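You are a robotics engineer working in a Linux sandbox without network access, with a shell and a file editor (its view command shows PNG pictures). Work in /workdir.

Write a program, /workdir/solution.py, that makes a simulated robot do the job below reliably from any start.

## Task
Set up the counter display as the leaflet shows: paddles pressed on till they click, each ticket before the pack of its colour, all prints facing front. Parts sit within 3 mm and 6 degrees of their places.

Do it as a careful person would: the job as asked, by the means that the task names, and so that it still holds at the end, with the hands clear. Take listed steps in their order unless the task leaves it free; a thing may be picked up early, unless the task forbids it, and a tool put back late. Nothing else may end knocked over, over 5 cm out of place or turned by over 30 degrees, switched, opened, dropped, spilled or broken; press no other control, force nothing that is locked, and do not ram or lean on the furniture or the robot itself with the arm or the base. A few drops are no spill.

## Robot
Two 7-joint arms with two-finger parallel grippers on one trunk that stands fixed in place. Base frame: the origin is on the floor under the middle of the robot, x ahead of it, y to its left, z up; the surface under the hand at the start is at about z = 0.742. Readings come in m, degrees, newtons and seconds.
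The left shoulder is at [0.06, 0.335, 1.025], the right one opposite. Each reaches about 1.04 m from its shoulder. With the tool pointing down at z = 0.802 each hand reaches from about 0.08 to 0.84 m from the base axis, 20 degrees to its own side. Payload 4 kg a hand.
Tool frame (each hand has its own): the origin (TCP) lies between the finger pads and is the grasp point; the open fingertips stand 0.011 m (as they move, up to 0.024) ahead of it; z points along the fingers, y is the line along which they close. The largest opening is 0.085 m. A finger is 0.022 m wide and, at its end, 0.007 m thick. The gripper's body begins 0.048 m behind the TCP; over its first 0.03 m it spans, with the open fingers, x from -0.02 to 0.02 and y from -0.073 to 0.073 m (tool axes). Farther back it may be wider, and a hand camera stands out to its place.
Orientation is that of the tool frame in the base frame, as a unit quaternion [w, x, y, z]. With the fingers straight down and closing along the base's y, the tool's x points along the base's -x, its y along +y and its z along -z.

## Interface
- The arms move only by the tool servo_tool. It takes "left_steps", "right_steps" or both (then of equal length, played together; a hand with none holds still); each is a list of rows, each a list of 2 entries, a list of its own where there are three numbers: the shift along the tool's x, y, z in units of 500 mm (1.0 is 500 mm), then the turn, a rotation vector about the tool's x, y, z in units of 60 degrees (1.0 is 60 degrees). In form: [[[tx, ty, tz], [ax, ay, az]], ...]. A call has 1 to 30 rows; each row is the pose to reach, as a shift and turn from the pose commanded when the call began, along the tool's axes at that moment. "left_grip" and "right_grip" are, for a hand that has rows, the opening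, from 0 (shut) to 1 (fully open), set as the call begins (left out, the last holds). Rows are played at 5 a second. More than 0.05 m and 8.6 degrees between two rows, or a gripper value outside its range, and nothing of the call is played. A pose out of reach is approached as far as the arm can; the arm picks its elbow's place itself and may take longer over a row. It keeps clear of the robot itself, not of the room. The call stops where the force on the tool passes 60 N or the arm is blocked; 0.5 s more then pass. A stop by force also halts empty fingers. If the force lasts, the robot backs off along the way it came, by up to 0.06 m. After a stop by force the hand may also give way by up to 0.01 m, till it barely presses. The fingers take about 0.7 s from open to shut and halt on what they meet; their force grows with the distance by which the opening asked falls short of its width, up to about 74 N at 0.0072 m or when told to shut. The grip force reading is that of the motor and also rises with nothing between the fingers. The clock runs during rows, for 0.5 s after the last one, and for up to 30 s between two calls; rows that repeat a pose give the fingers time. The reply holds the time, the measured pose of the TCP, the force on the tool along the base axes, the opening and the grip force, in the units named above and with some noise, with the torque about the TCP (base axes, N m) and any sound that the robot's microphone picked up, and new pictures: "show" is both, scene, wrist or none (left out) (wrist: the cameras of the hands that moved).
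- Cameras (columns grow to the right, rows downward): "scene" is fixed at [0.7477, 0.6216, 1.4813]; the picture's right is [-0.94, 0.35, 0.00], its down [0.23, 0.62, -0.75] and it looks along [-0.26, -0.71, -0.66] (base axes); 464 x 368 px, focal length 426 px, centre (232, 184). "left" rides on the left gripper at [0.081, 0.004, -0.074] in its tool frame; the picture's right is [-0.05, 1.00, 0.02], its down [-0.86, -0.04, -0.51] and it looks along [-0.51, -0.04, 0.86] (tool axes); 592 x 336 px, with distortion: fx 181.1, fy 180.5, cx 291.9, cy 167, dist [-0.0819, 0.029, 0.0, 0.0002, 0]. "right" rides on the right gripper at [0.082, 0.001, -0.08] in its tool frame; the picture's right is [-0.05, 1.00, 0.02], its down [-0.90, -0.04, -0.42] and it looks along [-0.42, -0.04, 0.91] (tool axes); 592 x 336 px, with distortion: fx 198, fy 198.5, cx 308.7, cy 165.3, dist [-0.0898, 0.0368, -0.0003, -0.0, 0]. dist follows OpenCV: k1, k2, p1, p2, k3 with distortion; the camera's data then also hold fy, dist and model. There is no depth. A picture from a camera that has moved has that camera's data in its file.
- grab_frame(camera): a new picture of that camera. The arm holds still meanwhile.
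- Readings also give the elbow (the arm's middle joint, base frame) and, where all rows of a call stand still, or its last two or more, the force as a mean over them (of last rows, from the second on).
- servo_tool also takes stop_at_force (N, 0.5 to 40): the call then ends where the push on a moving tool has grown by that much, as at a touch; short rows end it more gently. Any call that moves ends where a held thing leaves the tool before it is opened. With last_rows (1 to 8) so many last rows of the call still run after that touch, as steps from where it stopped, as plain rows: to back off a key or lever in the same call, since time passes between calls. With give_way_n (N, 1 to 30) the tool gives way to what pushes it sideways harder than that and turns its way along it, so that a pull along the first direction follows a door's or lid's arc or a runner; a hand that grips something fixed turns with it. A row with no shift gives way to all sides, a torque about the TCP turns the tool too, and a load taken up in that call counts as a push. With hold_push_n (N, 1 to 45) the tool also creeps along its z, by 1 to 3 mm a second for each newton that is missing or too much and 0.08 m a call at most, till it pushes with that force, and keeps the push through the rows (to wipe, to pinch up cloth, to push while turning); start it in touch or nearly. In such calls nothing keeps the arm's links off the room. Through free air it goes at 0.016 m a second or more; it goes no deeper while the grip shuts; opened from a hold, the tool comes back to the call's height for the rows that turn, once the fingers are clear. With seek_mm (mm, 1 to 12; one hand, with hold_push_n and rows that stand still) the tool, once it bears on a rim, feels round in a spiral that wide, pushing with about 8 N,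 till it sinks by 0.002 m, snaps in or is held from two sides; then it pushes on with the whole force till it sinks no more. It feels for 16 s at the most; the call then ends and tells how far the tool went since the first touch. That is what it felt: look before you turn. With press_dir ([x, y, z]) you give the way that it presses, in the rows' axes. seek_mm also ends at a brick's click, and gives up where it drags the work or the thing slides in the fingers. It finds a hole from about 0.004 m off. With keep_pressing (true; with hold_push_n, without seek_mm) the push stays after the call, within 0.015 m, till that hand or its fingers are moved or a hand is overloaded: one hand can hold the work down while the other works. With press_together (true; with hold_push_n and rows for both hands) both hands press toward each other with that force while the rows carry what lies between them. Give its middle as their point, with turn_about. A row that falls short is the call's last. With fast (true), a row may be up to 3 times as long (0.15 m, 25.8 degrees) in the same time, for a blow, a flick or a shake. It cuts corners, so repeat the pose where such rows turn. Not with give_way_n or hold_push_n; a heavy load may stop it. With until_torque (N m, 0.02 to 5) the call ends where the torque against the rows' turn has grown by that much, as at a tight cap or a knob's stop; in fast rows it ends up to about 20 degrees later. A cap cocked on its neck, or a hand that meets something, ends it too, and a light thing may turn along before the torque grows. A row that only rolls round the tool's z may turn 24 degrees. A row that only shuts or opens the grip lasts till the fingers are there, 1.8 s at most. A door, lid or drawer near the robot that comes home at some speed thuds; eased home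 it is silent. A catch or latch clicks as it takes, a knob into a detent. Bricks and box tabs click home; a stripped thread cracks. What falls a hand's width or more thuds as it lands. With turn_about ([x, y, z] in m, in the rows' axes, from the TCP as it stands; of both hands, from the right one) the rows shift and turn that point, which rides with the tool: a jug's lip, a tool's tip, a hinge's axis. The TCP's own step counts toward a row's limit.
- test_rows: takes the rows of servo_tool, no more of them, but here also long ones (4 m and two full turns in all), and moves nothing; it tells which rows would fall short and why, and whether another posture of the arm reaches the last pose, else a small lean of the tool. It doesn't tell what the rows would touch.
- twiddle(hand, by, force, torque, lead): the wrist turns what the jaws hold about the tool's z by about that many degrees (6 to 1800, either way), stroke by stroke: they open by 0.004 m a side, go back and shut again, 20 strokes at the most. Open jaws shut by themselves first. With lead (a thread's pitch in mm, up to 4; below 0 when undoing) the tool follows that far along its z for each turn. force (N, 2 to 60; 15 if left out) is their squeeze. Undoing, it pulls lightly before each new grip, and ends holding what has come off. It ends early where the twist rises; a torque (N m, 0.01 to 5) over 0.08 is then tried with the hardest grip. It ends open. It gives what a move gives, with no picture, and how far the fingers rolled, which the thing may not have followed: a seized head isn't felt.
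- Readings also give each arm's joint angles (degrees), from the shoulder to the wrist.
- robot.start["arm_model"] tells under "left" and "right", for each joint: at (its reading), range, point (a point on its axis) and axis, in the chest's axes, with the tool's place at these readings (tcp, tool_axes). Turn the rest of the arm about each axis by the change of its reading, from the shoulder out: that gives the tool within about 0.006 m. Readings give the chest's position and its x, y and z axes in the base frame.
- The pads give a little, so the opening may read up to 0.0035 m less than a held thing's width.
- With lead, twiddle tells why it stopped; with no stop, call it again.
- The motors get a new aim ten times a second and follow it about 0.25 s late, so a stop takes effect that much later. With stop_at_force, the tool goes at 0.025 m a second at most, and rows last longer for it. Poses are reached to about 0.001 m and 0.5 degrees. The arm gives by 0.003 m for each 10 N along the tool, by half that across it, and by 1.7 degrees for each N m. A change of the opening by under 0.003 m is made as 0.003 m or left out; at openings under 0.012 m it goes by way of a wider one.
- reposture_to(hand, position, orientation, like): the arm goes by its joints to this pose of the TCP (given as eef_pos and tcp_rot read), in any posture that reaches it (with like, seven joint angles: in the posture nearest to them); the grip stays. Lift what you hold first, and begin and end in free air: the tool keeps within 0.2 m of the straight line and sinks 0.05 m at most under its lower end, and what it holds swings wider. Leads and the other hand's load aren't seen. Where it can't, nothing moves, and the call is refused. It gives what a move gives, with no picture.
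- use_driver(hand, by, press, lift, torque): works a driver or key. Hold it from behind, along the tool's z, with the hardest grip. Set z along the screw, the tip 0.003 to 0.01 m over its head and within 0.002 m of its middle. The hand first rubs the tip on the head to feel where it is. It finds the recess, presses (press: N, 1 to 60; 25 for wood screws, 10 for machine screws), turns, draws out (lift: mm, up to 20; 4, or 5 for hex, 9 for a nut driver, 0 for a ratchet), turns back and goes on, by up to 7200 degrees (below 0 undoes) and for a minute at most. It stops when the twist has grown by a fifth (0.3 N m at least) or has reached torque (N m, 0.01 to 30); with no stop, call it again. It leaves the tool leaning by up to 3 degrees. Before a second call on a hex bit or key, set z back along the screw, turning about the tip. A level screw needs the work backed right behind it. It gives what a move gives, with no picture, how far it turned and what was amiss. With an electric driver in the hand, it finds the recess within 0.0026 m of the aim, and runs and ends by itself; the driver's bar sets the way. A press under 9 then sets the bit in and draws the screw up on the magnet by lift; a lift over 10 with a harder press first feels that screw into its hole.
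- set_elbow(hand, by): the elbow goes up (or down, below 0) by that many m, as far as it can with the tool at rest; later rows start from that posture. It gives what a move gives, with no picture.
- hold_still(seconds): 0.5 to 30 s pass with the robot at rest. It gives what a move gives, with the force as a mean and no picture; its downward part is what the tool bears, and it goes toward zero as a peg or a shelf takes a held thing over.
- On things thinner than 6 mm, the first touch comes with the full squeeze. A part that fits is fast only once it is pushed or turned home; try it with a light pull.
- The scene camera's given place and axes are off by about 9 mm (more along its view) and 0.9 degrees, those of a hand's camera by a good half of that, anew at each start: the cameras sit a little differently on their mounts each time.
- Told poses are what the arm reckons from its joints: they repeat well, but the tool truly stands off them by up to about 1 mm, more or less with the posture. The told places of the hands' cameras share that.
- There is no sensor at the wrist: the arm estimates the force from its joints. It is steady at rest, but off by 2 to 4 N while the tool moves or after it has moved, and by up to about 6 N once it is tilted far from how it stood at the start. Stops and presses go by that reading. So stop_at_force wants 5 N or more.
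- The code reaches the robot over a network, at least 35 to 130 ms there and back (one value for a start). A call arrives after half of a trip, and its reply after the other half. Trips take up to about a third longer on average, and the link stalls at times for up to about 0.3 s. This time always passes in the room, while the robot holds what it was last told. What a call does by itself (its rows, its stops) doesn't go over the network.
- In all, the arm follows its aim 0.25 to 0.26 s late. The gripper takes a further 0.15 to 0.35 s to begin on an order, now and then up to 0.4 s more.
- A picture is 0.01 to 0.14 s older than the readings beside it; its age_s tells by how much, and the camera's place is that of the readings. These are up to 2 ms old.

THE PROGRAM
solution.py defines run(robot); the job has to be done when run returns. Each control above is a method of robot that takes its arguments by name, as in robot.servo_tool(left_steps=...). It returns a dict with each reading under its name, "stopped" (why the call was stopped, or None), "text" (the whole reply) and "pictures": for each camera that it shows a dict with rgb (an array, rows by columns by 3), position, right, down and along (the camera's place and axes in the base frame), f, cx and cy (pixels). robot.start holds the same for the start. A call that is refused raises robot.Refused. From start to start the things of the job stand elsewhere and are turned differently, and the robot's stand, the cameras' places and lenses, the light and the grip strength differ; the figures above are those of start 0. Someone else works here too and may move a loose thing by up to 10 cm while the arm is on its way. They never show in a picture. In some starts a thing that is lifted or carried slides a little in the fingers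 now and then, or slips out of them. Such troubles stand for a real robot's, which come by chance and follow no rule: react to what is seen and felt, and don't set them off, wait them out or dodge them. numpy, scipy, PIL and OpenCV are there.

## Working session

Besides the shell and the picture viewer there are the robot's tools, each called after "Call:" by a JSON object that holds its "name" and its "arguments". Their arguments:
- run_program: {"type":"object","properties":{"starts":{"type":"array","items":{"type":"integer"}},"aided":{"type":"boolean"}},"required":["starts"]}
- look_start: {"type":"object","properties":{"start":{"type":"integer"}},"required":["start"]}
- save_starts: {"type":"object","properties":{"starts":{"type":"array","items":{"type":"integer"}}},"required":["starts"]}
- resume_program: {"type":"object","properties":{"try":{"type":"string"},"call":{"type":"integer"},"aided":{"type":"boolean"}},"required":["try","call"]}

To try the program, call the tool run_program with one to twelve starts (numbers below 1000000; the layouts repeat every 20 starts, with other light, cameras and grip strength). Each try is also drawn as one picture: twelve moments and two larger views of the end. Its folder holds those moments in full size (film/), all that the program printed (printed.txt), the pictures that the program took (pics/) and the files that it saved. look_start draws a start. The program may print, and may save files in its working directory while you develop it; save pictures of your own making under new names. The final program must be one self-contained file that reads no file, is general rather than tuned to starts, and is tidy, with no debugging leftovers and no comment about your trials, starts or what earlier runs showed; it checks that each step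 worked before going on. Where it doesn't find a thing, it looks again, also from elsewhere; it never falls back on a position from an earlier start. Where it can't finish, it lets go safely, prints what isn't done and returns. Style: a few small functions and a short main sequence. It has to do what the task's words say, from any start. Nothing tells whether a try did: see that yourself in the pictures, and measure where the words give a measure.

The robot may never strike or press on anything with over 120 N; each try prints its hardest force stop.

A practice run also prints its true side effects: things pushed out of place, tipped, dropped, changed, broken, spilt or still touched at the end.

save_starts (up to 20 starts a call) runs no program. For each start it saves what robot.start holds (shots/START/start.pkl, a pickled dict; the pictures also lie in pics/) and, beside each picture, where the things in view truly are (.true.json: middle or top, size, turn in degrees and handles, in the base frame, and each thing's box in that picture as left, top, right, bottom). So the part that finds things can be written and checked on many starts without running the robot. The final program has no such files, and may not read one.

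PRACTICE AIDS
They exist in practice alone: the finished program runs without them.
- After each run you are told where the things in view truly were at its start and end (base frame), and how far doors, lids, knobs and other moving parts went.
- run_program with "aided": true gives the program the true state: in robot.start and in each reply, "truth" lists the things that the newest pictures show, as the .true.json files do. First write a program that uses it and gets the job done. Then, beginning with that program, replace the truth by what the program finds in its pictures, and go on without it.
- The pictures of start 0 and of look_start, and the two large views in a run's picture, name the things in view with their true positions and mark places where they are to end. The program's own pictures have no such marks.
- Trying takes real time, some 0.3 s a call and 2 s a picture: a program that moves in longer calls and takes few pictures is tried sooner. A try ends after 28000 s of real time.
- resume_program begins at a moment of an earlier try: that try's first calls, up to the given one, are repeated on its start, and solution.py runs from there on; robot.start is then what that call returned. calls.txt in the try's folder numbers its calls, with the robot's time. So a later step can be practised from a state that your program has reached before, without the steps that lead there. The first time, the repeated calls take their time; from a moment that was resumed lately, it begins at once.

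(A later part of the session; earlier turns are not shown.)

```bash
cd /workdir && cat src/a_geometry.py src/b_models.py
```

```text
"""Sets up the counter display: dividers, paddles, fence, packs, tickets and header sign."""
import heapq
import itertools
from dataclasses import dataclass, replace
from functools import cached_property, lru_cache, partial

import cv2
import numpy as np
from numpy.linalg import inv, norm
from scipy.optimize import least_squares
from scipy.spatial import ConvexHull
from scipy.spatial.transform import Rotation

MM = 0.001
DEG = np.pi / 180


# ---------------------------------------------------------------- poses (4 x 4 matrices)

def pose(position=(0, 0, 0), rotation=None):
    matrix = np.eye(4)
    matrix[:3, 3] = position
    if rotation is not None:
        matrix[:3, :3] = rotation
    return matrix


def shift(x=0.0, y=0.0, z=0.0):
    return pose((x, y, z))


def turn(axis, degrees):
    return twist(np.eye(6)[3 + "xyz".index(axis)] * degrees * DEG)


def twist(six):
    """The pose given by a shift and a rotation vector."""
    return pose(six[:3], cv2.Rodrigues(np.array(six[3:6], float))[0])


def rotvec(matrix):
    return Rotation.from_matrix(matrix[:3, :3]).as_rotvec()


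def apply(matrix, points):
    return np.asarray(points) @ matrix[:3, :3].T + matrix[:3, 3]


def heading(matrix):
    return np.arctan2(matrix[1, 0], matrix[0, 0]) / DEG


def apart(a, b):
    """Distance (m) and angle (degrees) between two poses."""
    return norm(a[:3, 3] - b[:3, 3]), norm(rotvec(inv(a) @ b)) / DEG


def unit(vectors):
    return vectors / (norm(vectors, axis=-1, keepdims=True) + 1e-12)


DOWN = turn("y", 180)


# ---------------------------------------------------------------- shapes

def box(xs, ys, zs):
    return np.array(list(itertools.product(xs, ys, zs)), float)


def span(middle, size):
    return middle - size / 2, middle + size / 2


def rod(x, y, radius, zs):
    angles = np.arange(16) * np.pi / 8
    return np.array([(x + radius * np.cos(a), y + radius * np.sin(a), z) for a in angles for z in zs])


def walls(outer_x, outer_y, inner_x, inner_y, zs):
    """Four boxes round a rectangular hole."""
    return ([box(outer_x, ys, zs) for ys in zip(outer_y, inner_y)]
            + [box(xs, inner_y, zs) for xs in zip(outer_x, inner_x)])


def hull_edges(hull):
    """Each edge's two ends and the normals of its two faces."""
    for face, neighbours in enumerate(hull.neighbors):
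        for corner, other in enumerate(neighbours):
            one, two = hull.equations[[face, other], :3]
            if other > face and one @ two < 0.9999:
                yield *hull.points[np.delete(hull.simplices[face], corner)], one, two


class Shape:
    """A union of convex solids, with sample points along the edges that can show."""

    def __init__(self, solids, scale, step=2.5 * MM):
        self.scale, self.solids = scale, [np.asarray(solid, float) * scale for solid in solids]
        self.corners = np.vstack(self.solids)
        self.low, self.high = self.corners.min(0), self.corners.max(0)
        self.middle, self.size = (self.low + self.high) / 2, self.high - self.low
        hulls = [ConvexHull(solid) for solid in self.solids]
        self.planes = [np.unique(hull.equations.round(7), axis=0) for hull in hulls]
        self.edges = np.array([edge for hull in hulls for edge in hull_edges(hull)])
        counts = np.maximum(1, (norm(self.edges[:, 1] - self.edges[:, 0], axis=1) / step).round().astype(int))
        samples = np.array([(a + (b - a) * (k + 0.5) / count, (b - a) / count, one, two)
                            for (a, b, one, two), count in zip(self.edges, counts) for k in range(count)])
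        point, _, one, two = samples.transpose(1, 0, 2)
        past_one = self.distance(point + 0.2 * MM * (one - 0.5 * two)) < 0
        past_two = self.distance(point + 0.2 * MM * (two - 0.5 * one)) < 0
        past_both = self.distance(point + 0.2 * MM * (one + two)) < 0
        shows = np.where(past_both, past_one != past_two, past_one == past_two)
        self.points, self.tangents, self.one, self.two = samples[shows].transpose(1, 0, 2)

    @cached_property
    def filling(self):
        """Points scattered through the shape's inside."""
        points = np.random.default_rng(0).uniform(self.low, self.high, (2000, 3))
        return points[self.distance(points) < -MM][:100]

    @cached_property
    def long_edges(self):
        """The ends of the longer sharp edges, and the normals of the faces that meet there."""
        a, b, one, two = self.edges.transpose(1, 0, 2)
        edges = self.edges[(norm(b - a, axis=1) > 0.02) & ((one * two).sum(1) < 0.8)]
        return edges[:, :2], edges[:, 2:]

    def distance(self, points):
        """A lower bound of each point's distance from the shape; below zero inside."""
        return np.min([(points @ p[:, :3].T + p[:, 3]).max(-1) for p in self.planes], axis=0)

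    def hides(self, eye, points):
        """Which of the points the shape hides from the eye."""
        rays = eye - points
        hidden = np.zeros(len(points), bool)
        near = np.flatnonzero(norm(np.cross(unit(rays), self.middle - points), axis=1) < norm(self.size) / 2)
        for planes in self.planes if len(near) else ():
            start = planes[:, :3] @ points[near].T + planes[:, 3:] + 0.03 * MM
            rate = planes[:, :3] @ rays[near].T + 1e-12
            crossing = -start / rate
            hidden[near] |= (np.where(rate < 0, crossing, 0).max(0, initial=0)
                             < np.where(rate > 0, crossing, 1).min(0, initial=1))
        return hidden


def clearance(ones, others, enough=0.06):
    """The least distance between two lists of (shape, pose), up to enough."""
    least = enough
    for (a, at_a), (b, at_b) in itertools.product(ones, others):
        if norm(apply(at_a, a.middle) - apply(at_b, b.middle)) - (norm(a.size) + norm(b.size)) / 2 < least:
            relative = inv(at_a) @ at_b
            for shape, points in ((a, apply(relative, b.points)), (b, apply(inv(relative), a.points))):
                near = points[(abs(points - shape.middle) - shape.size / 2).max(1) < least]
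                least = min(least, shape.distance(near).min()) if len(near) else least
    return least


def lowest(bodies):
    return min(apply(place, shape.corners)[:, 2].min() for shape, place in bodies)


# ---------------------------------------------------------------- the kit and the hand, in mm
# Each part stands on z = 0 and is gripped along y; its front is -y. The kit's scale is measured.

PACKS = {"orange": (55, 20, 82), "green": (86, 40, 78), "blue": (54, 48, 85)}
SLOT_PITCH, FIRST_SLOT = 32, -112
DIVIDER_Y, FENCE_Y, TICKET_Y, SIGN_Y, PACK_FRONT_Y = 4.7, -65.8, -91.8, 87.1, -47.0
DECK_HEIGHT, BOARD_HEIGHT, HOLDER_HEIGHT = 11.5, 8, 10
POSTS = (-80, 80)
TOOTH_COLOUR = (0.93, 1, 1.05)


@dataclass(eq=False)
class Kind:
    name: str
    colour: str
    solids: list
    grips: list         # (closing axis, point between the pads, width)
    guide: float        # height of what guides it into its seat
    prints: tuple = ()  # patches (xs, y, zs, 1 if printed over and -1 if plain)
    is_soft: bool = False


def pack(colour):
    width, depth, height = PACKS[colour]
    middle, band, code = span(0, 0.4 * width), span(0.93 * height, 4), span(0.23 * height, 14)
    grips = [(axis, (0, 0, z), size) for axis, size in (("y", depth), ("x", width)) for z in (height - 14, 14)]
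    grips += [(axis, (side * (width / 2 - 14), 0, height / 2), size)
              for axis, size in (("y", depth), ("z", height)) for side in (-1, 1)]
    prints = (middle, -depth / 2, band, 1), (middle, depth / 2, band, -1), (middle, depth / 2, code, 1)
    return Kind(f"{colour} pack", colour, [box(span(0, width), span(0, depth), (0, height))], grips, 52, prints, True)


def ticket(colour):
    prints = ((-16, 16), -1.6, (17, 28), 1), ((-16, 16), 1.6, (17, 28), -1)
    grips = [("y", (0, 0, 35), 3.2), ("y", (0, 0, 9), 3.2), ("x", (0, 0, 16), 46), ("z", (0, 0, 22), 44)]
    return Kind(f"{colour} ticket", colour, [box((-23, 23), (-1.6, 1.6), (0, 44))], grips, 14, prints)


DIVIDER = Kind("divider", "white",
               [[(x, y, z) for y in (-2, 2) for x, z in
                 ((-64, 0), (64, 0), (64, 56), (30.5, 56), (-57, 40.2), (-61.5, 37), (-64, 32))]],
               [("y", (x, 0, z), 4) for x, z in ((0, 39), (22, 43), (48, 44), (-22, 35), (-48, 20), (0, 12), (48, 12))]
               + [("z", (44, 0, 28), 56)], 16)
PADDLE = Kind("paddle", "yellow",
              [box((-15, 15), (-2, 2), (0, 50))] + walls((-15, 15), (2, 30), span(0, 12.6), span(16, 12.6), (0, 12)),
              [("y", (0, 0, 36), 4), ("y", (0, 14, 6), 32), ("x", (0, 0, 36), 30), ("x", (0, 14, 6), 30)], 10)
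FENCE = Kind("fence", "white", [np.r_[box((-120, 120), (-2, 2), (0, 32.5)), box((-116.5, 116.5), (-2, 2), [36])]],
             [(axis, (x, 0, 18), width) for axis, width in (("y", 4), ("z", 36)) for x in (0, -45, 45, -90, 90)], 16)
SIGN = Kind("sign", "red", [box((-110, 110), (-2, 2), (100, 162))] + [rod(x, 0, 3.7, (0, 100)) for x in POSTS],
            [("y", (x, 0, 142), 4) for x in (0, -45, 45, -90, 90)] + [("x", (x, 0, 72), 7.4) for x in POSTS]
            + [("z", (x, 0, 131), 62) for x in (0, -45, 45)],
            28, (((-65, 65), -2, (130, 150), 1), ((-65, 65), 2, (130, 150), -1)))
LEAFLET_FACE = shift(z=3 * MM) @ turn("x", -30)
LEAFLET = Shape([apply(LEAFLET_FACE, box((-210, 210), (0, 1), (0, 300)) * MM)], 1, 6 * MM)
PLAN_PANEL = (105, 198), (38, 62)


def lanes(order):
    """For packs in this order: the dividers' x, and each lane's colour, middle x and stud y."""
    widths = [SLOT_PITCH * np.ceil(PACKS[colour][0] / SLOT_PITCH) for colour in order]
    borders = FIRST_SLOT + np.cumsum([0] + widths)
    return borders, [(colour, border + width / 2, PACKS[colour][1] - 27.75)
                     for colour, border, width in zip(order, borders, widths)]


def base_solids(order=()):
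    slots = [span(FIRST_SLOT + SLOT_PITCH * k, 7.2) for k in range(8)]
    teeth = np.r_[-124.6, np.ravel(slots), 124.6].reshape(-1, 2)
    solids = [box((-134.5, 134.5), (-99.7, 99.7), (-9, 0))]
    solids += [box(xs, ys, (0, 15.4)) for xs in teeth for ys in ((-58.6, -48.8), (58.2, 68))]
    solids += walls(span(0, 251.5), (-72.3, -58.6), span(0, 242.4), span(FENCE_Y, 6.5), (0, 14.6))
    solids += [rod(x, SIGN_Y, 8.85, (0, 28.1)) for x in POSTS]
    for _, x, stud_y in lanes(order)[1]:
        solids += walls(span(x, 55.6), span(TICKET_Y, 11.9), span(x, 49), span(TICKET_Y, 5.8), (0, 13.4))
        solids.append(box(span(x, 11.2), span(stud_y, 11.2), (0, 8.8)))
    return solids


def fingertip(gap):
    """How far the fingertips stand ahead of the TCP at this opening."""
    return np.sqrt(0.0575 ** 2 - (gap / 2 - 0.0057) ** 2) - 0.033


@lru_cache(None)
def hand_shape(gap):
    """Fingers, palm, camera and wrist in the tool's frame."""
    y, z = gap / 2 / MM, fingertip(gap) / MM
    finger = [box((-11, 11), (y, y + 7.5), (z - 38, z)),
              np.r_[box((-8, 8), (y + 6, y + 9), [z - 14]), box((-8, 8), (y + 2, y + 14), (z - 38, z - 20))],
              np.r_[box((-19.5, 19.5), (y + 1, y + 14), [z - 39]), box((-19.5, 19.5), (6, 20), [-78])],
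              np.r_[box((-14, 14), (y + 14, y + 31), [z - 45]), box((-14, 14), (45, 70), [-72 - y / 3])]]
    body = [box((-32, 32), (-40, 40), (-140, -63)), box((-65, 70), (-50, 50), (-310, -125))]
    return Shape(finger + [solid * (1, -1, 1) for solid in finger] + body, MM, 8 * MM)


CAMERA_HOUSING = Shape([box((55, 112), (-30, 30), (-115, -60)), box((40, 112), (-48, 48), (-210, -115))], MM, 8 * MM)


def hand_bodies(tool, gap):
    return [(hand_shape(round(gap, 3)), tool), (CAMERA_HOUSING, tool)]
```

```bash
cd /workdir && cat src/c_vision.py src/d_search.py src/e_arm.py
```

```text
# ---------------------------------------------------------------- pictures and model fitting

HUES = {"red": (0, 17), "orange": (21, 11), "yellow": (48, 14), "green": (138, 28), "blue": (216, 18)}


def colour_map(rgb, grey, colour):
    if colour not in HUES:
        return np.clip(0.6 * np.log((rgb / grey).min(2) + 0.05) + 0.45, 0, 1)
    hue, saturation, value = cv2.split(cv2.cvtColor(rgb / grey, cv2.COLOR_RGB2HSV))
    saturation += 0.15 * np.clip((rgb[..., :2].min(2) - 240) / 10, 0, 1)
    middle, width = HUES[colour]
    pale = 0.2 if colour in ("green", "blue") else 0.45
    return (np.clip(3 - 2 * abs((hue - middle + 180) % 360 - 180) / width, 0, 1)
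            * np.clip((saturation - pale) / 0.15, 0, 1) * np.clip(value / 0.15 - 1, 0, 1))


class View:
    """One picture of a hand camera, with what is needed to project into it."""

    def __init__(self, arm, picture, other_hand=()):
        self.arm, self.lens, self.other_hand, self.maps = arm, picture, other_hand, {}
        self.rgb = cv2.GaussianBlur(np.asarray(picture["rgb"], np.float32), (0, 0), 0.5)
        axes = np.column_stack([picture[key] for key in ("right", "down", "along")])
        self.told = pose(picture["position"], Rotation.from_matrix(axes).as_matrix())
        self.tool, self.hand = arm.tool, hand_shape(round(arm.gap, 3))

    @property
    def camera(self):
        return self.told @ self.arm.mount_error

    def pixels(self, points):
        """Pixels of points given in the camera's frame."""
        depth = np.maximum(points[..., 2], 0.01)
        x, y = points[..., 0] / depth, points[..., 1] / depth
        k1, k2, p1, p2, k3 = self.lens.get("dist", np.zeros(5))
        r2 = np.minimum(x * x + y * y, 2.2)
        gain = 1 + r2 * (k1 + r2 * (k2 + r2 * k3))
        u = x * gain + 2 * p1 * x * y + p2 * (r2 + 2 * x * x)
        v = y * gain + 2 * p2 * x * y + p1 * (r2 + 2 * y * y)
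        lens = self.lens
        return np.stack([lens["f"] * u + lens["cx"], lens.get("fy", lens["f"]) * v + lens["cy"]], -1)

    def frames(self, points, margin=4):
        """Which of the points (camera frame) fall within the picture."""
        pixels = self.pixels(points)
        inside = (pixels > margin) & (pixels < np.array(self.rgb.shape[1::-1]) - 1 - margin)
        return inside.all(-1) & (norm(points[..., :2], axis=-1) < 1.45 * points[..., 2])

    def sees(self, points, blockers=()):
        """Which of the points (camera frame) neither the hands nor the blockers (shape, pose) hide."""
        seen = self.frames(points)
        for shape, place in [(self.hand, self.tool), *self.other_hand, *blockers]:
            into = inv(place) @ self.camera
            seen[seen] = ~shape.hides(into[:3, 3], apply(into, points[seen]))
        return seen

    def values(self, image, points, blockers=()):
        """The image's values at points in the room; NaN where they do not show."""
        local = apply(inv(self.camera), points)
        values = sample(image, self.pixels(local)[None])[0]
        values[~self.sees(local, blockers)] = np.nan
        return values

    def shades(self, points, colour, blockers=()):
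        return self.values(self.colour_map(colour), points, blockers)

    def colour_map(self, colour):
        """How much each pixel looks like the colour, from 0 to 1."""
        key = colour, *self.arm.grey
        if key not in self.maps:
            self.maps[key] = colour_map(self.rgb, self.arm.grey, colour)
        return self.maps[key]

    def edges(self, shape, relative, blockers):
        """Indices of the shape's edge samples that show, at this pose in the camera's frame."""
        eye = inv(relative)[:3, 3]
        rays = eye - shape.points
        one, two = (rays * shape.one).sum(1) > 0, (rays * shape.two).sum(1) > 0
        sharp = (shape.one * shape.two).sum(1) < 0.8
        index = np.flatnonzero((one != two) | (one & sharp))
        index = index[self.sees(apply(relative, shape.points[index]), blockers)]
        return index[~shape.hides(eye, shape.points[index])]

    def match(self, shape, relative, index, reach):
        """Seek a picture edge within reach pixels across each sample: pixel, normal, offset, strength, length."""
        points = apply(relative, shape.points[index])
        pixels = self.pixels(points)
        along = self.pixels(points + shape.tangents[index] @ relative[:3, :3].T) - pixels
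        length, along = norm(along, axis=1), unit(along)
        normal = along[:, ::-1] * (1, -1)
        steps = np.arange(-reach - 1, reach + 1.1, 0.5)
        line = pixels[:, None] + steps[:, None] * normal[:, None]
        profile = sum(sample(self.rgb, line + side * along[:, None]) for side in (-1.2, 0, 1.2)) / 3
        slope = norm(profile[:, 2:] - profile[:, :-2], axis=2)
        before, peak, after = slope[:, :-2], slope[:, 1:-1], slope[:, 2:]
        offsets = steps[2:-2] + 0.25 * (after - before) / np.maximum(2 * peak - before - after, 1e-6)
        peak = peak * ((peak >= before) & (peak > after) & (peak > 3.5))
        best = np.arange(len(index)), np.argmax(np.sqrt(peak) * np.exp(-(steps[2:-2] / reach) ** 2), 1)
        return pixels, normal, np.where(peak[best] > 0, offsets[best], reach), peak[best], length


def sample(image, pixels):
    """The image's values at a 2-D array of pixels."""
    if not pixels.size:
        return np.zeros(pixels.shape[:-1] + image.shape[2:])
    return cv2.remap(image, pixels.astype(np.float32), None, cv2.INTER_CUBIC, borderMode=cv2.BORDER_REPLICATE)


def fit(sights, relatives, spread, reaches):
    """Adjust parameters until the model's edges lie on those of the pictures.

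    sights lists (view, shape, blockers); relatives(x) gives each shape's pose in its camera's frame;
    spread is how far each parameter is expected to be from zero.
    Returns the parameters and the share of the visible edges that the pictures bear out.
    """
    spread = np.asarray(spread, float)
    x = np.zeros(len(spread))
    for reach in reaches:
        now = np.array(relatives(x))
        rates = np.array([np.array(relatives(x + step)) - now for step in np.diag(spread) * 1e-3]) * 1e3
        rows = []
        for k, (view, shape, blockers) in enumerate(sights):
            index = view.edges(shape, now[k], blockers)
            pixels, normal, *found = view.match(shape, now[k], index, reach)
            points = apply(now[k], shape.points[index])
            pull = ((view.pixels(points + 1e-5 * np.eye(3)[:, None]) - pixels) * normal).sum(2).T * 1e5
            lever = pull[:, :, None] * np.c_[shape.points[index], np.ones(len(index))][:, None]
            rows.append((lever.reshape(-1, 12) @ rates[:, k, :3].reshape(-1, 12).T, *found))
        jacobian, offset, strength, length = map(np.concatenate, zip(*rows))
        trust = np.minimum(length / 3, 1) * np.minimum(strength / 25, 1)
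        step = np.zeros(len(x))
        for width in np.geomspace(reach / 2, max(0.3, reach / 8), 5):
            weight = trust / (width ** 2 + (offset - jacobian @ step) ** 2)
            step = np.linalg.solve((jacobian.T * weight) @ jacobian + 4 * np.eye(len(x)),
                                   jacobian.T @ (weight * offset) - 4 * x / spread)
        x = x + step * spread
    agrees = (strength > 0) & (abs(offset - jacobian @ step) < 0.7)
    return x, length @ agrees / (length.sum() + 20)


# ---------------------------------------------------------------- searching the counter


class Layers:
    """Level slices through a region, each holding what the views agree on there: colour and edge direction."""

    def __init__(self, views, colour, low, high, cell):
        self.cell, self.slices = cell, {}
        self.grid = np.stack(np.meshgrid(*(np.arange(a, b, cell) for a, b in zip(low[:2], high[:2]))), -1)
        self.images = [(view, np.dstack([view.rgb, view.colour_map(colour)])) for view in views]

    def at(self, height):
        level = round(height / (2 * MM))
        if level not in self.slices:
            self.slices[level] = self.slice(level * 2 * MM)
        return self.slices[level]

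    def slice(self, height):
        size = self.grid.shape[1::-1]
        coarse = cv2.resize(self.grid, (size[0] // 4, size[1] // 4))
        points = np.dstack([coarse, np.full(coarse.shape[:2], height)])
        total, count = np.zeros((*self.grid.shape[:2], 3), np.float32), np.float32(0.7)
        for view, image in self.images:
            local = apply(inv(view.camera), points)
            seen = view.sees(local.reshape(-1, 3)).reshape(coarse.shape[:2]) & (norm(local, axis=2) < 0.6)
            if seen.any():
                flat = sample(image, cv2.resize(view.pixels(local), size))
                dx, dy = (cv2.Sobel(flat[..., :3], -1, *way) / 8 for way in ((1, 0), (0, 1)))
                xx, yy, xy = (np.einsum("ijk,ijk->ij", a, b) for a, b in ((dx, dx), (dy, dy), (dx, dy)))
                weight = cv2.resize(seen.astype(np.float32), size)[..., None] ** 2
                total += weight * np.dstack([flat[..., 3], (xx - yy) / (xx + yy + 100), 2 * xy / (xx + yy + 100)])
                count = count + weight
        return cv2.GaussianBlur(total / count, (0, 0), 0.5).transpose(2, 0, 1).copy()


def top_outline(shape, rest):
    """Points round the upward faces of a shape resting so, and their level outward directions."""
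    one, two = shape.one @ rest[:3, :3].T, shape.two @ rest[:3, :3].T
    points = apply(rest, shape.points)
    open_above = ~shape.hides(9 * rest[2, :3], shape.points + 0.3 * MM * (shape.one + shape.two))
    index = np.flatnonzero(((one[:, 2] > 0.35) != (two[:, 2] > 0.35)) & open_above)
    outward = unit(np.where(one[:, 2:] > 0.35, two, one)[:, :2])
    sides = np.unique(np.where(one[:, 2:] > 0.35, shape.two, shape.one)[index].round(), axis=0, return_inverse=True)[1]
    groups = [index[sides.ravel() == side] for side in np.unique(sides)]
    index = np.concatenate([group[np.linspace(0, len(group) - 0.01, np.clip(len(group), 7, 24)).astype(int)]
                            for group in groups])
    return points[index], outward[index]


def scan(layers, shape, rest, floor, yaws, colour_weight):
    """Slide and turn the resting shape over the region; the likeliest (score, pose) of each turn."""
    outline, outward = top_outline(shape, rest)
    border = int(norm(outline[:, :2], axis=1).max() / layers.cell) + 4
    rows, columns = np.array(layers.grid.shape[:2]) - 2 * border
    found = []
    for yaw in yaws:
        spin = turn("z", yaw)
        score = np.zeros((rows, columns), np.float32)
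        for point, (nx, ny) in zip(apply(spin, outline), outward @ spin[:2, :2].T):
            layer = layers.at(floor + point[2])
            terms = ((0, -1.3, colour_weight), (0, 2, -colour_weight), (1, 0, nx * nx - ny * ny), (2, 0, 2 * nx * ny))
            for channel, out, weight in terms:
                column = border + round(point[0] / layers.cell + nx * out)
                row = border + round(point[1] / layers.cell + ny * out)
                cv2.scaleAdd(layer[channel, row:row + rows, column:column + columns], float(weight), score, score)
        for _ in range(4):
            _, best, _, (column, row) = cv2.minMaxLoc(score)
            cv2.circle(score, (column, row), round(0.012 / layers.cell), -99, -1)
            found.append((best / len(outline), shift(*layers.grid[row + border, column + border], floor) @ spin @ rest))
    return found


def distinct(scored, count, distance=0.012, angle=25):
    """The best-scored poses that differ from each other."""
    kept = []
    for _, place in sorted(scored, key=lambda entry: -entry[0]):
        if not any(norm(place[:3, 3] - other[:3, 3]) < distance and apart(place, other)[1] < angle for other in kept):
            kept.append(place)
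            if len(kept) == count:
                break
    return kept


def refine(views, shape, place, spread, reaches, blockers=(), pivot=None):
    """The pose near the given one that fits the views best, and its support. spread: mm and degrees, own axes."""
    pivot = shape.middle if pivot is None else pivot

    def moved(x):
        return place @ shift(*pivot) @ twist(x) @ shift(*-pivot)

    into = np.array([inv(view.camera) for view in views])
    x, support = fit([(view, shape, blockers) for view in views], lambda x: into @ moved(x),
                     np.multiply(spread, [MM] * 3 + [DEG] * 3), reaches)
    return moved(x), support


def spot_base(view, shape, middle, radius, yaws):
    """The base's pose as this one view shows it, and its support."""
    layers = Layers([view], "white", middle - radius - 0.19, middle + radius + 0.19, 2.5 * MM)
    scored = [entry for rise in (-0.024, -0.012, 0, 0.012, 0.024)
              for entry in scan(layers, shape, np.eye(4), middle[2] + rise, yaws, 0)]
    fits = [refine([view], shape, place, (5, 5, 10, 1, 1, 3), (5, 4, 3, 2, 2)) for place in distinct(scored, 6, 0.008, 5)]
    return max(fits, key=lambda entry: entry[1])


# ---------------------------------------------------------------- the arms

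UPPER_ARM, FOREARM, WRIST_TO_TCP, FULL_OPENING = 0.4208, 0.3144, 0.3095, 0.085


class Trouble(Exception):
    """A step did not work out."""


class Arm:
    def __init__(self, robot, side):
        self.robot, self.side = robot, side
        self.outward = 1 if side == "left" else -1
        self.parking = shift(0.3, 0.5 * self.outward, 1.02) @ turn("z", -90 * self.outward) @ DOWN
        self.part, self.held, self.empty_gap, self.sounds = None, None, 0, ""
        self.read(robot.start)
        model = robot.start["arm_model"][side]
        self.shoulder = np.add(robot.start["chest position"], model["point"][1])
        self.limits = np.array(model["range"])
        frame, self.signs = np.eye(4), []
        for name, axis, angle in zip("zyzyzyz", model["axis"], model["at"]):
            self.signs.append(np.sign(frame[:3, "xyz".index(name)] @ axis))
            frame = frame @ turn(name, self.signs[-1] * angle)
        self.flange = frame[:3, :3].T @ np.array(model["tool_axes"]).T
        self.mount_error, self.grey = np.eye(4), np.full(3, 110, np.float32)
        self.mount = inv(self.tool) @ View(self, robot.start["pictures"][side]).told

    def call(self, control, **arguments):
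        try:
            return self.read(getattr(self.robot, control)(**arguments))
        except self.robot.Refused as refusal:
            raise Trouble(f"a move of the {self.side} arm was refused: {refusal}") from refusal

    def read(self, reply):
        rotation = Rotation.from_quat(np.roll(reply[f"{self.side}_tcp_rot"], -1)).as_matrix()
        self.tool = pose(reply[f"{self.side}_eef_pos"], rotation)
        self.gap = float(np.clip(reply[f"{self.side}_finger_gap"], 0, FULL_OPENING))
        self.sounds += str(reply.get("heard") or "")
        self.joints = np.array(reply[f"{self.side}_joint angles"])
        self.elbow = np.array(reply[f"{self.side}_elbow"])
        return reply

    def bodies(self, tool):
        """The hand and what it holds as (shape, pose), with the tool at this pose."""
        return hand_bodies(tool, self.gap) + ([(self.part.shape, tool @ self.held)] if self.part else [])

    def links(self, elbow, tool):
        """Points along the arm."""
        joints = self.shoulder, elbow, apply(tool, (0, 0, -WRIST_TO_TCP)), apply(tool, (0, 0, -0.12))
        return np.vstack([np.linspace(a, b, 8) for a, b in zip(joints, joints[1:])])

    def posture(self, tool):
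        """The least awkward way to reach a tool pose: (awkwardness, joint angles, elbow)."""
        wrist = apply(tool, (0, 0, -WRIST_TO_TCP))
        reach, way = norm(wrist - self.shoulder), unit(wrist - self.shoulder)
        if not 0.26 < reach < UPPER_ARM + FOREARM - 0.006:
            return np.inf, None, None
        along = (UPPER_ARM ** 2 - FOREARM ** 2 + reach ** 2) / (2 * reach)
        up = unit((0, 0, 1) - way * way[2])
        swivel = np.arange(-30, 71, 10)
        bend = np.outer(np.cos(swivel * DEG), up) + np.outer(np.sin(swivel * DEG), self.outward * np.cross(up, way))
        elbow = self.shoulder + along * way + np.sqrt(UPPER_ARM ** 2 - along ** 2) * bend
        upper, fore = unit(elbow - self.shoulder), unit(wrist - elbow)
        hinge = unit(np.cross(upper, fore))
        upper_frame, fore_frame = (np.stack([np.cross(hinge, link), hinge, link], -1) for link in (upper, fore))
        angles = np.c_[zyz(upper_frame), np.arccos((upper * fore).sum(1)) / DEG,
                       zyz(fore_frame.transpose(0, 2, 1) @ tool[:3, :3] @ self.flange.T)] * self.signs
        room = self.room(angles)
        cost = (np.maximum(0, 1 - room / 35) ** 2).sum(1) * 4 + ((swivel - 5) / 50) ** 2
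        cost[room.min(1) < 8] = np.inf
        best = np.argmin(cost)
        return cost[best] + max(0, reach - 0.7) * 30, angles[best], elbow[best]

    def room(self, angles):
        """How far each joint is from its limits, and the shoulder and wrist from being straight."""
        return np.concatenate([np.minimum(angles - self.limits[:, 0], self.limits[:, 1] - angles),
                               abs(angles[..., [1, 5]])], -1)

    def follow(self, poses, **options):
        """Play the poses as the rows of one call; carry on if the load slips but stays in the hand."""
        steps = [inv(self.tool) @ tool for tool in poses]
        rows = [[(step[:3, 3] / 0.5).tolist(), (rotvec(step) / (60 * DEG)).tolist()] for step in steps]
        reply = self.call("servo_tool", **{f"{self.side}_steps": rows}, **options)
        log(' ', self.side[0], len(poses), 't', reply['clock'], self.tool[:3, 3] * 1000, 'e', (self.tool - poses[-1])[:3, 3] * 1000, '%.1f' % apart(self.tool, poses[-1])[1], 'F', np.array(reply[self.side + '_contact_force']), 'gap %.1f' % (self.gap * 1000), reply[self.side + '_grip_force'], self.joints.round().astype(int), extra(reply))  # DEV
        has_slipped = self.part and "left the tool" in (reply["stopped"] or "")
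        if has_slipped or self.part and self.gap < self.empty_gap:
            self.part.last_seen = self.tool[:3, 3]
            self.call("hold_still", seconds=1.5)
            log('SLIP', self.part.kind.name, 'gap %.1f' % (self.gap * 1000), self.sounds[-12:])  # DEV
            if self.gap < self.empty_gap:
                self.lose_part()
            return self.follow(poses[np.argmin([norm(tool - self.tool) for tool in poses]):], **options)
        return reply

    def lose_part(self):
        part, self.part = self.part, None
        raise Trouble(f"the {part.kind.name} is not in the hand")

    def is_at(self, tool):
        distance, angle = apart(self.tool, tool)
        return distance < 0.004 and angle < 2

    def move(self, target, speed=0.1, **options):
        """Go straight to a target near by, in one call."""
        distance, angle = apart(self.tool, target)
        count = int(min(28, max(distance * 5 / speed, angle / 5))) + 1
        return self.follow(between(self.tool, target, count) + [target], **options)

    def grip(self, opening):
        return self.follow([self.tool], **{f"{self.side}_grip": float(np.clip(opening / FULL_OPENING, 0, 1))})

    def reposture(self, tool):
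        quaternion = np.roll(Rotation.from_matrix(tool[:3, :3]).as_quat(), 1)
        log('REPOSTURE', self.side, self.joints, self.posture(tool)[1])  # DEV
        if self.posture(tool)[1] is None:
            raise Trouble(f"the {self.side} arm cannot reach that far")
        self.call("reposture_to", hand=self.side, position=tool[:3, 3].tolist(), orientation=quaternion.tolist(),
                  like=self.posture(tool)[1].tolist())

    def look(self, other_hand=()):
        return View(self, self.robot.grab_frame(camera=self.side)["pictures"][self.side], other_hand)

    def gaze(self, point, yaw, distance, pitch=0, drop=-0.15):
        """A tool pose whose camera looks at the point along this heading, leaning if the reach asks for it."""
        point, rotation = np.asarray(point), turn("z", yaw) @ turn("y", -pitch) @ DOWN
        tool = shift(*point - apply(rotation @ self.mount, (0, drop * distance, distance))) @ rotation
        axis = unit(np.cross(point - self.shoulder, (0, 0, 1)))
        leaning = {lean: twist(np.r_[point, axis * lean * DEG]) @ shift(*-point) @ tool for lean in range(0, 41, 5)}
        return leaning[min(leaning, key=lambda lean: self.posture(leaning[lean])[0] + lean / 15)]

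    def raised(self, tool, height):
        """The pose lifted until the hand and its load are above the height, and drawn in to stay within reach."""
        tool = shift(z=max(0, height - lowest(self.bodies(tool)))) @ tool
        wrist = apply(tool, (0, 0, -WRIST_TO_TCP)) - self.shoulder
        excess = norm(wrist[:2]) - np.sqrt(max(0.1, (UPPER_ARM + FOREARM - 0.012) ** 2 - wrist[2] ** 2))
        return shift(*-max(0, excess) * unit(wrist[:2])) @ tool


def zyz(frames):
    """Euler angles (degrees) of a stack of rotations."""
    return np.c_[np.arctan2(frames[:, 1, 2], frames[:, 0, 2]), np.arccos(np.clip(frames[:, 2, 2], -1, 1)),
                 np.arctan2(frames[:, 2, 1], -frames[:, 2, 0])] / DEG


def between(start, end, count=None, long_way=False):
    """Evenly spaced poses after start up to end, rolling about the tool's axis the short or the long way round."""
    relative = inv(start) @ end
    swing = np.r_[0, 0, 0, unit(np.cross((0, 0, 1), relative[:3, 2])) * np.arccos(np.clip(relative[2, 2], -1, 1))]
    roll = heading(twist(-swing) @ relative)
    roll -= long_way * np.copysign(360, roll)
    way = (end - start)[:3, 3]
    count = count or int(max(norm(way) / 0.042, np.hypot(norm(swing) / DEG, roll) / 8)) + 1
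    return [shift(*way * share) @ start @ twist(swing * share) @ turn("z", roll * share)
            for share in np.arange(1, count + 1) / count]
```

```bash
cd /workdir && cat src/f_bench.py src/g_survey.py src/g_tumbled.py
```

```text
# ---------------------------------------------------------------- the counter, and moving over it

USUAL_SCALE = 0.96 * MM
CROSSING_HEIGHT = 0.105


@dataclass(eq=False)
class Seat:
    kind: Kind
    goal: np.ndarray            # in the base's frame
    has_clicked: bool = False

    @property
    def goals(self):
        return [self.goal, self.goal @ turn("z", 180)] if self.kind is FENCE else [self.goal]


@dataclass(eq=False)
class Part:
    kind: Kind
    shape: Shape
    side: int                   # on which side of the base it is supplied
    place: np.ndarray = None    # None while it is held or lost
    last_seen: np.ndarray = None
    front_known: bool = False
    seat: Seat = None

    @cached_property
    def holder(self):
        """A slot of the kind that may hide a plate's foot."""
        return Shape([box(span(0, self.shape.size[0] / MM + 6), (-5, 5), (-1, 10))], MM, 50 * MM)


class Bench:
    """The robot, and what is known about the counter."""

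    def __init__(self, robot):
        self.robot, self.arms = robot, [Arm(robot, "left"), Arm(robot, "right")]
        self.scale, self.base_shape = USUAL_SCALE, Shape(base_solids(), USUAL_SCALE)
        self.base, self.leaflet, self.parts, self.seats = None, None, [], []
        self.concern = None     # the part being worked on

    @property
    def table(self):
        return self.base[2, 3] - DECK_HEIGHT * self.scale

    @property
    def floors(self):
        """The heights at which loose parts may stand."""
        return self.table + BOARD_HEIGHT * self.scale, self.table

    def other(self, arm):
        return self.arms[arm is self.arms[0]]

    def nearest_arm(self, point):
        return min(self.arms, key=lambda arm: norm(arm.shoulder - point))

    def move_base(self, place):
        for part in self.parts:
            if part.seat:
                part.place = place @ inv(self.base) @ part.place
        self.base = place

    def open_seats(self):
        """The seats that are empty, or whose paddle has yet to click, in the leaflet's order."""
        filled = [part.seat for part in self.parts]
        return [seat for seat in self.seats if seat not in filled or seat.kind is PADDLE and not seat.has_clicked]

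    def note(self, part, place):
        """Record where a part is, and in which seat if any."""
        part.place, part.seat = place, None
        if place is not None:
            part.last_seen, middle = apply(place, part.shape.middle), shift(*part.shape.middle)
            for seat in self.seats:
                for goal in seat.goals if seat.kind is part.kind else ():
                    distance, angle = apart(place @ middle, self.base @ goal @ middle)
                    if distance < (0.0028 if part.kind.is_soft else 0.005) and angle < 6:
                        part.seat = seat

    def board(self, side):
        """Roughly the middle of the board on this side."""
        return self.base[:3, 3] + (0, 0.31 * side, 0.02)

    def bodies(self, without=None):
        """Everything known to stand on the counter, as (shape, pose)."""
        things = [(self.base_shape, self.base), (LEAFLET, self.leaflet)]
        things += [(part.shape, part.place) for part in self.parts if part is not without]
        return [thing for thing in things if thing[1] is not None]

    def elbow_room(self, arm, tool):
        """How well the arm at this pose keeps clear of the other arm."""
        other, elbow = self.other(arm), arm.posture(tool)[2]
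        links = arm.links(arm.elbow if elbow is None else elbow, tool)
        gaps = norm(links[:, None] - other.links(other.elbow, other.tool), axis=2)
        return min(gaps.min() - 0.11, clearance(arm.bodies(tool), other.bodies(other.tool), 0.03))

    def is_clear(self, arm, tool, margin):
        return clearance(arm.bodies(tool), self.bodies(), margin) >= margin

    def route(self, arm, target):
        """Three legs of poses to the target (up, across, down), or None."""
        if arm.posture(target)[1] is None:
            return None
        surveyed = self.leaflet is not None and all(part.last_seen is not None for part in self.parts)
        least = self.base[2, 3] + CROSSING_HEIGHT + (0 if surveyed else 0.1) if self.base is not None else 0.97
        room = min(0.015, self.elbow_room(arm, arm.tool) - 0.003)
        away = unit((arm.tool - self.other(arm).tool)[:2, 3])
        for height, aside in itertools.product(least + np.arange(0, 0.2, 0.035), (0, 0.1)):
            start, end = arm.raised(arm.tool, height), arm.raised(target, height)
            via = arm.raised(shift(*aside * away) @ start, height)
            across = min((between(via, end, None, way) for way in (False, True)), key=lambda way: wrist_jump(arm, way))
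            up, across, down = between(arm.tool, start), between(start, via) * bool(aside) + across, between(end, target)
            if (all(self.elbow_room(arm, tool) >= room for tool in down + up + across)
                    and all(self.is_clear(arm, tool, 0.018) for tool in across)):
                return up, across, down
        return None

    def can_reach(self, arm, tool):
        return self.elbow_room(arm, tool) >= 0.03 and self.is_clear(arm, tool, 0.03) and bool(self.route(arm, tool))

    def travel(self, arm, target, make_way=True):
        """Take the hand to the target over everything in between; an idle other hand makes way if need be."""
        if arm.is_at(target):
            return
        legs, other = self.route(arm, target), self.other(arm)
        if legs is None and make_way and not other.part:
            self.travel(other, other.parking, make_way=False)
            legs = self.route(arm, target)
        if legs is None:
            raise Trouble(f"the {arm.side} hand has no free way")
        up, across, down = legs
        if not arm.is_at(up[-1]):
            arm.move(up[-1])
        while across and not arm.is_at(across[-1]):
            arm.follow(across[:20])
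            across = across[20:] if arm.is_at(across[:20][-1]) else []
        if not arm.is_at(legs[1][-1]) or arm.room(arm.joints)[:7].min() < 7:
            high = self.base[2, 3] + 0.24 if self.base is not None else 1.0
            arm.move(arm.raised(arm.tool, high), 0.15)
            arm.reposture(arm.raised(target, high))
            arm.move(legs[1][-1], 0.15)
        arm.move(target)
        if not arm.is_at(target):
            raise Trouble(f"the {arm.side} hand was held up")

    def open_hand(self, arm, opening=FULL_OPENING):
        """Set the opening of an empty hand, clear above everything."""
        if abs(arm.gap - opening) > MM:
            self.travel(arm, arm.raised(arm.tool, self.base[2, 3] + CROSSING_HEIGHT))
            arm.grip(opening)

    def park(self, arm):
        """Take the empty hand out of the way, to its own side."""
        self.travel(arm, arm.parking)
        self.open_hand(arm)


def wrist_jump(arm, poses):
    """The largest change of the last joint between poses on a way; it is large where the way passes its stop."""
    angles = [arm.joints] + [arm.posture(tool)[1] for tool in poses[::-3][::-1]]
    return abs(np.diff([joints[6] for joints in angles if joints is not None])).max(initial=0) + len(poses)


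# ---------------------------------------------------------------- finding the parts

def resting(shape, rotation):
    """The pose of the shape turned so, centred on the origin and resting on z = 0."""
    return shift(*-apply(rotation, shape.middle)[:2], -apply(rotation, shape.corners)[:, 2].min()) @ rotation


def likeness(views, part, place, blockers):
    """Whether the part's colour shows at this pose, or the bright top edge of a clear part; from 0 to 1."""
    def shades(points):
        return np.concatenate([view.shades(points, part.kind.colour, blockers) for view in views])

    if part.kind.colour in HUES:
        like = shades(apply(place, part.shape.filling)) / 0.35
    else:
        points, outward = top_outline(part.shape, place)
        outward = np.pad(outward, ((0, 0), (0, 1))) * MM
        like = np.clip((shades(points - 1.9 * outward) - shades(points + 3 * outward)) / 0.1, 0, 1) / 0.8
    return min(1, np.nansum(like) / (np.isfinite(like).sum() + 3))


def print_evidence(views, part, place, blockers):
    """How strongly the views show the prints where they should be at this pose; below zero if they are not."""
    total = 0
    for (xs, y, zs, printed), view in itertools.product(part.kind.prints, views):
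        points = apply(place, box(np.linspace(*xs, 9), [y], np.linspace(*zs, 4)) * part.shape.scale)
        facing = unit(view.camera[:3, 3] - points.mean(0)) @ place[:3, 1] * np.sign(y)
        if facing > 0.2:
            total += printed * (facing - 0.2) * np.nansum(0.7 - view.shades(points, part.kind.colour, blockers)) / 36
    return total


def face_up(bench, part, place, views):
    """Record the part at this pose, turned round if its prints say so."""
    poses = place, place @ turn("z", 180)
    ahead, behind = (print_evidence(views, part, place, bench.bodies(part)) for place in poses)
    bench.note(part, poses[int(behind > ahead)])
    part.front_known = not part.kind.prints or abs(ahead - behind) > 0.4
    if part.kind.prints: log('   prints %.2f %.2f' % (ahead, behind))  # DEV


def candidates(bench, part, views, middle, radius):
    """Poses at which the views may show such a part, the likeliest first."""
    shape, reach = part.shape, radius + norm(part.shape.size) / 2
    layers = Layers(views, part.kind.colour, middle - reach, middle + reach, 1.5 * MM)
    yaws = np.arange(0, 360 if part.kind in (DIVIDER, PADDLE) else 180, min(10, 0.3 / norm(shape.size[:2])))
    rolls = (0, 90, -90) if part.kind is PADDLE else (0,)
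    scored = [entry for roll in rolls for floor in bench.floors
              for entry in scan(layers, shape, resting(shape, turn("y", roll)), floor, yaws, 1)]
    return distinct([entry for entry in scored if entry[0] > 0.35], 50)


def overlaps(points, bodies, within=MM, share=0.25):
    return any((body.distance(apply(inv(at), points)) < within).mean() > share for body, at in bodies)


def confirm(bench, part, views, place, spread=(2, 2, 0.3, 1, 0.3, 3)):
    """The fitted pose of a resting part near this one, and how well the views bear it out."""
    bodies = bench.bodies(part)
    blockers = bodies + [(part.holder, place)] * bool(part.shape.size[1] < 0.01 and place[2, 2] > 0.9)
    place, support = refine(views, part.shape, place, spread, (4, 3, 2, 1.5), blockers)
    return place, 0 if overlaps(apply(place, part.shape.filling), bodies) else support * likeness(views, part, place, blockers)


def identify(bench, views, middle, parts, radius=0.22):
    """Look for these parts in views round a point, the largest first."""
    places = {}
    for part in sorted(parts, key=lambda part: -norm(part.shape.size)):
        if part.kind not in places:
            places[part.kind] = candidates(bench, part, views, middle, radius)
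        free = (place for place in places[part.kind] if not overlaps(apply(place, part.shape.filling), bench.bodies()))
        fits = [(*confirm(bench, part, views, shift(z=floor - lowest([(part.shape, place)])) @ place), odds)
                for place in itertools.islice(free, 2) for floor, odds in zip(bench.floors, (1, 0.85))]
        place, score, _ = max(fits, key=lambda entry: entry[1] * entry[2], default=(None, 0, 0))
        if score > 0.55:
            face_up(bench, part, place, views)
            log('   found', part.kind.name, '%.2f sure %s' % (score, part.front_known), where(part))  # DEV
        else:  # DEV
            log('   NOT found', part.kind.name, '%.2f' % score)  # DEV


def look_round(bench, arm, middle):
    """Views of a region from five sides."""
    bench.park(bench.other(arm))
    bench.open_hand(arm)
    views = []
    for yaw in range(0, 281, 70):
        tool = arm.gaze(middle, yaw * arm.outward, 0.31, 15)
        if bench.can_reach(arm, tool):
            bench.travel(arm, tool)
            views.append(arm.look())
    return views


def inspect(bench, part):
    """Look at a part's faces from low down until it is clear which is its front."""
    middle = apply(part.place, part.shape.middle)
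    arm, views = bench.nearest_arm(middle), []
    bench.park(bench.other(arm))
    bench.open_hand(arm)
    for yaw in heading(part.place) + np.array([90, -90, 55, -55, 125, -125]):
        tool = arm.raised(arm.gaze(middle, yaw, 0.24, 15, 0.1), bench.base[2, 3] + CROSSING_HEIGHT)
        if not part.front_known and bench.can_reach(arm, tool):
            bench.travel(arm, tool)
            views.append(arm.look())
            face_up(bench, part, part.place, views)


def survey(bench, point):
    """Look round a point: check what should be there, and seek what is missing."""
    middle = np.r_[point[:2], bench.table + 0.03]
    views = look_round(bench, bench.nearest_arm(middle), middle)
    for part in bench.parts:
        if part.place is not None and norm(part.place[:3, 3] - middle) < 0.2:
            place, score = confirm(bench, part, views, part.place)
            log('   confirm', part.kind.name, bool(part.seat), '%.2f' % score, where(part, place))  # DEV
            if not part.seat:
                bench.note(part, place if score > 0.35 else None)
    identify(bench, views, middle, [part for part in bench.parts if part.place is None])


def search(bench, part):
    """Look for a lost part, first where it was last seen."""
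    for point in part.last_seen, bench.board(part.side), bench.board(0), bench.board(-part.side):
        if part.place is None and point is not None:
            survey(bench, point)
    if part.place is None:
        raise Trouble(f"the {part.kind.name} was not found")


# ---------------------------------------------------------------- finding parts that have fallen

DIRECTIONS = 16


class Sketch:
    """The straight edges of a view beside which a colour shows, for rating very many poses quickly."""

    def __init__(self, view, colour):
        lens = view.lens
        matrix = np.array([[lens["f"], 0, lens["cx"]], [0, lens.get("fy", lens["f"]), lens["cy"]], [0, 0, 1]])
        image = cv2.undistort(np.dstack([view.rgb, view.colour_map(colour)]), matrix, np.array(lens["dist"], float))
        self.eye, self.projection, self.shade = view.camera[:3, 3], matrix @ inv(view.camera)[:3], image[..., 3]
        finder = cv2.createLineSegmentDetector(cv2.LSD_REFINE_STD, 1.0)
        found = [finder.detect(np.uint8(image[..., channel]))[0] for channel in (0, 2)]
        lines = np.vstack([lines for lines in found if lines is not None] + [np.zeros((0, 1, 4))]).reshape(-1, 2, 2)
        beside = lookup(cv2.dilate(self.shade, np.ones((5, 5)))[None], 0, lines.mean(1)) > 0.5
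        self.lines = lines[beside & (norm(lines[:, 1] - lines[:, 0], axis=1) > 5)]
        blank = np.ones((DIRECTIONS, *self.shade.shape), np.uint8)
        for (a, b), side in itertools.product(self.lines, (-1, 0, 1)):
            cv2.line(blank[(direction(b - a) + side) % DIRECTIONS], np.int32(a + 0.5), np.int32(b + 0.5), 0)
        self.nearness = np.array([1 / (1 + cv2.distanceTransform(one, cv2.DIST_L2, 3) ** 2 / 5) for one in blank])

    def pixels(self, points):
        projected = apply(self.projection, points)
        return projected[..., :2] / np.maximum(projected[..., 2:], 0.01)

    def follows(self, ends):
        """How well lines in the room follow the sketch's, and their lengths in pixels."""
        a, b = np.moveaxis(self.pixels(ends), -2, 0)
        layer = direction(b - a)
        return sum(lookup(self.nearness, layer, a + (b - a) * k / 8) for k in (1, 3, 5, 7)) / 4, norm(b - a, axis=-1)

    def rates(self, shape, places):
        """How well the shape matches the sketch at each of a stack of poses."""
        def placed(points):
            return np.tensordot(places[:, :3, :3], points, (2, 1)).transpose(0, 2, 1) + places[:, None, :3, 3]

        ends, faces = shape.long_edges
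        eyes = np.einsum("nij,ni->nj", places[:, :3, :3], self.eye - places[:, :3, 3])
        shows = (np.tensordot(eyes, faces, (1, 2)) > (faces * ends[:, :1]).sum(2)).any(2)
        good, length = self.follows(placed(ends.reshape(-1, 3)).reshape(len(places), -1, 2, 3))
        weight = shows * np.sqrt(length)
        coloured = lookup(self.shade[None], 0, self.pixels(placed(shape.filling[:12]))) > 0.4
        return (good * weight).sum(1) / (weight.sum(1) + 1) * (0.5 + coloured.mean(1))


def direction(steps):
    return np.int32(np.arctan2(steps[..., 1], steps[..., 0]) / np.pi * DIRECTIONS + DIRECTIONS) % DIRECTIONS


def lookup(layers, layer, pixels):
    column, row = (np.clip(pixels[..., k] + 0.5, 0, layers.shape[2 - k] - 1).astype(int) for k in (0, 1))
    return layers[layer, row, column]


def lines_in_room(sketches, middle, table, shortest):
    """The sketches' lines, each raised to the heights at which the other sketches bear it out best."""
    heights = np.array(list(itertools.product(table + np.arange(0, 0.17, 0.004), repeat=2)))[..., None]
    found = []
    for sketch in sketches:
        for line in sketch.lines:
            rays = np.c_[line, (1, 1)] @ inv(sketch.projection[:, :3]).T
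            ends = sketch.eye + rays * (heights - sketch.eye[2]) / np.minimum(rays[:, 2:], -1e-3)
            length = norm(ends[:, 1] - ends[:, 0], axis=1)
            ends = ends[(length > shortest) & (norm(ends.mean(1) - middle, axis=1) < 0.28)]
            if len(ends) and length[0] > 0.6 * shortest:
                score = sum(other.follows(ends)[0] for other in sketches if other is not sketch) + np.zeros(len(ends))
                found.append((score.max() * length[0] ** 0.2, ends[score.argmax()]))
    return [ends for _, ends in sorted(found, key=lambda entry: -entry[0])]


def along(ends):
    """A pose at a line's first end whose x runs along it."""
    x = unit(ends[1] - ends[0])
    y = unit(np.cross(x, (0.36, 0.48, 0.8)))
    return pose(ends[0], np.column_stack([x, y, np.cross(x, y)]))


def tumbled_candidates(bench, part, views, middle):
    """Poses, turned any way, at which the views may show such a part, the likeliest first."""
    shape, bodies, sketches = part.shape, bench.bodies(part), [Sketch(view, part.kind.colour) for view in views]
    lines = lines_in_room(sketches, middle, bench.table, 0.22 * shape.size.max())
    lines = [ends for ends in lines if not overlaps(np.linspace(*ends, 8), bodies, 2.5 * MM, 0.7)][:60]
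    rolls = np.array([turn("x", roll) for roll in range(0, 360, 12)])
    edges = [(norm(ends[1] - ends[0]), rolls @ inv(along(ends[::way]))) for ends in shape.long_edges[0] for way in (1, -1)]
    scored = []
    for ends in lines:
        places = np.concatenate([along(ends[::way]) @ rolled for way in (1, -1) for length, rolled in edges
                                 if length > min(0.8 * norm(ends[1] - ends[0]), 0.9 * shape.size.max())])
        places = places[(places[:, 2, :3] @ shape.corners.T).min(1) + places[:, 2, 3] > bench.table - 0.007]
        if len(places):
            scores = sum(sketch.rates(shape, places) for sketch in sketches)
            scored += [(scores[k], places[k] @ shift(*shape.middle)) for k in np.argsort(-scores)[:12]]
    polished = [polish(sketches, shape, place @ shift(*-shape.middle)) for place in distinct(scored, 60)]
    return distinct([entry for entry in polished if not overlaps(apply(entry[1], shape.filling), bodies)], 12, 0.004, 8)


def polish(sketches, shape, place):
    """The best-rated pose that a shrinking random search finds near this one: (score, pose)."""
    chance = np.random.default_rng(0)
    for size in (4, 3, 2, 1.5, 1):
        steps = chance.normal(0, size * MM, (100, 6)) * (np.arange(100) > 0)[:, None]
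        moves = np.tile(np.eye(4), (100, 1, 1))
        moves[:, :3, :3] = Rotation.from_rotvec(steps[:, 3:] * 2 / np.sqrt(shape.size @ shape.size - shape.size ** 2)).as_matrix()
        moves[:, :3, 3] = steps[:, :3] + shape.middle
        places = place @ moves @ shift(*-shape.middle)
        scores = sum(sketch.rates(shape, places) for sketch in sketches)
        place = places[scores.argmax()]
    return scores.max(), place
```

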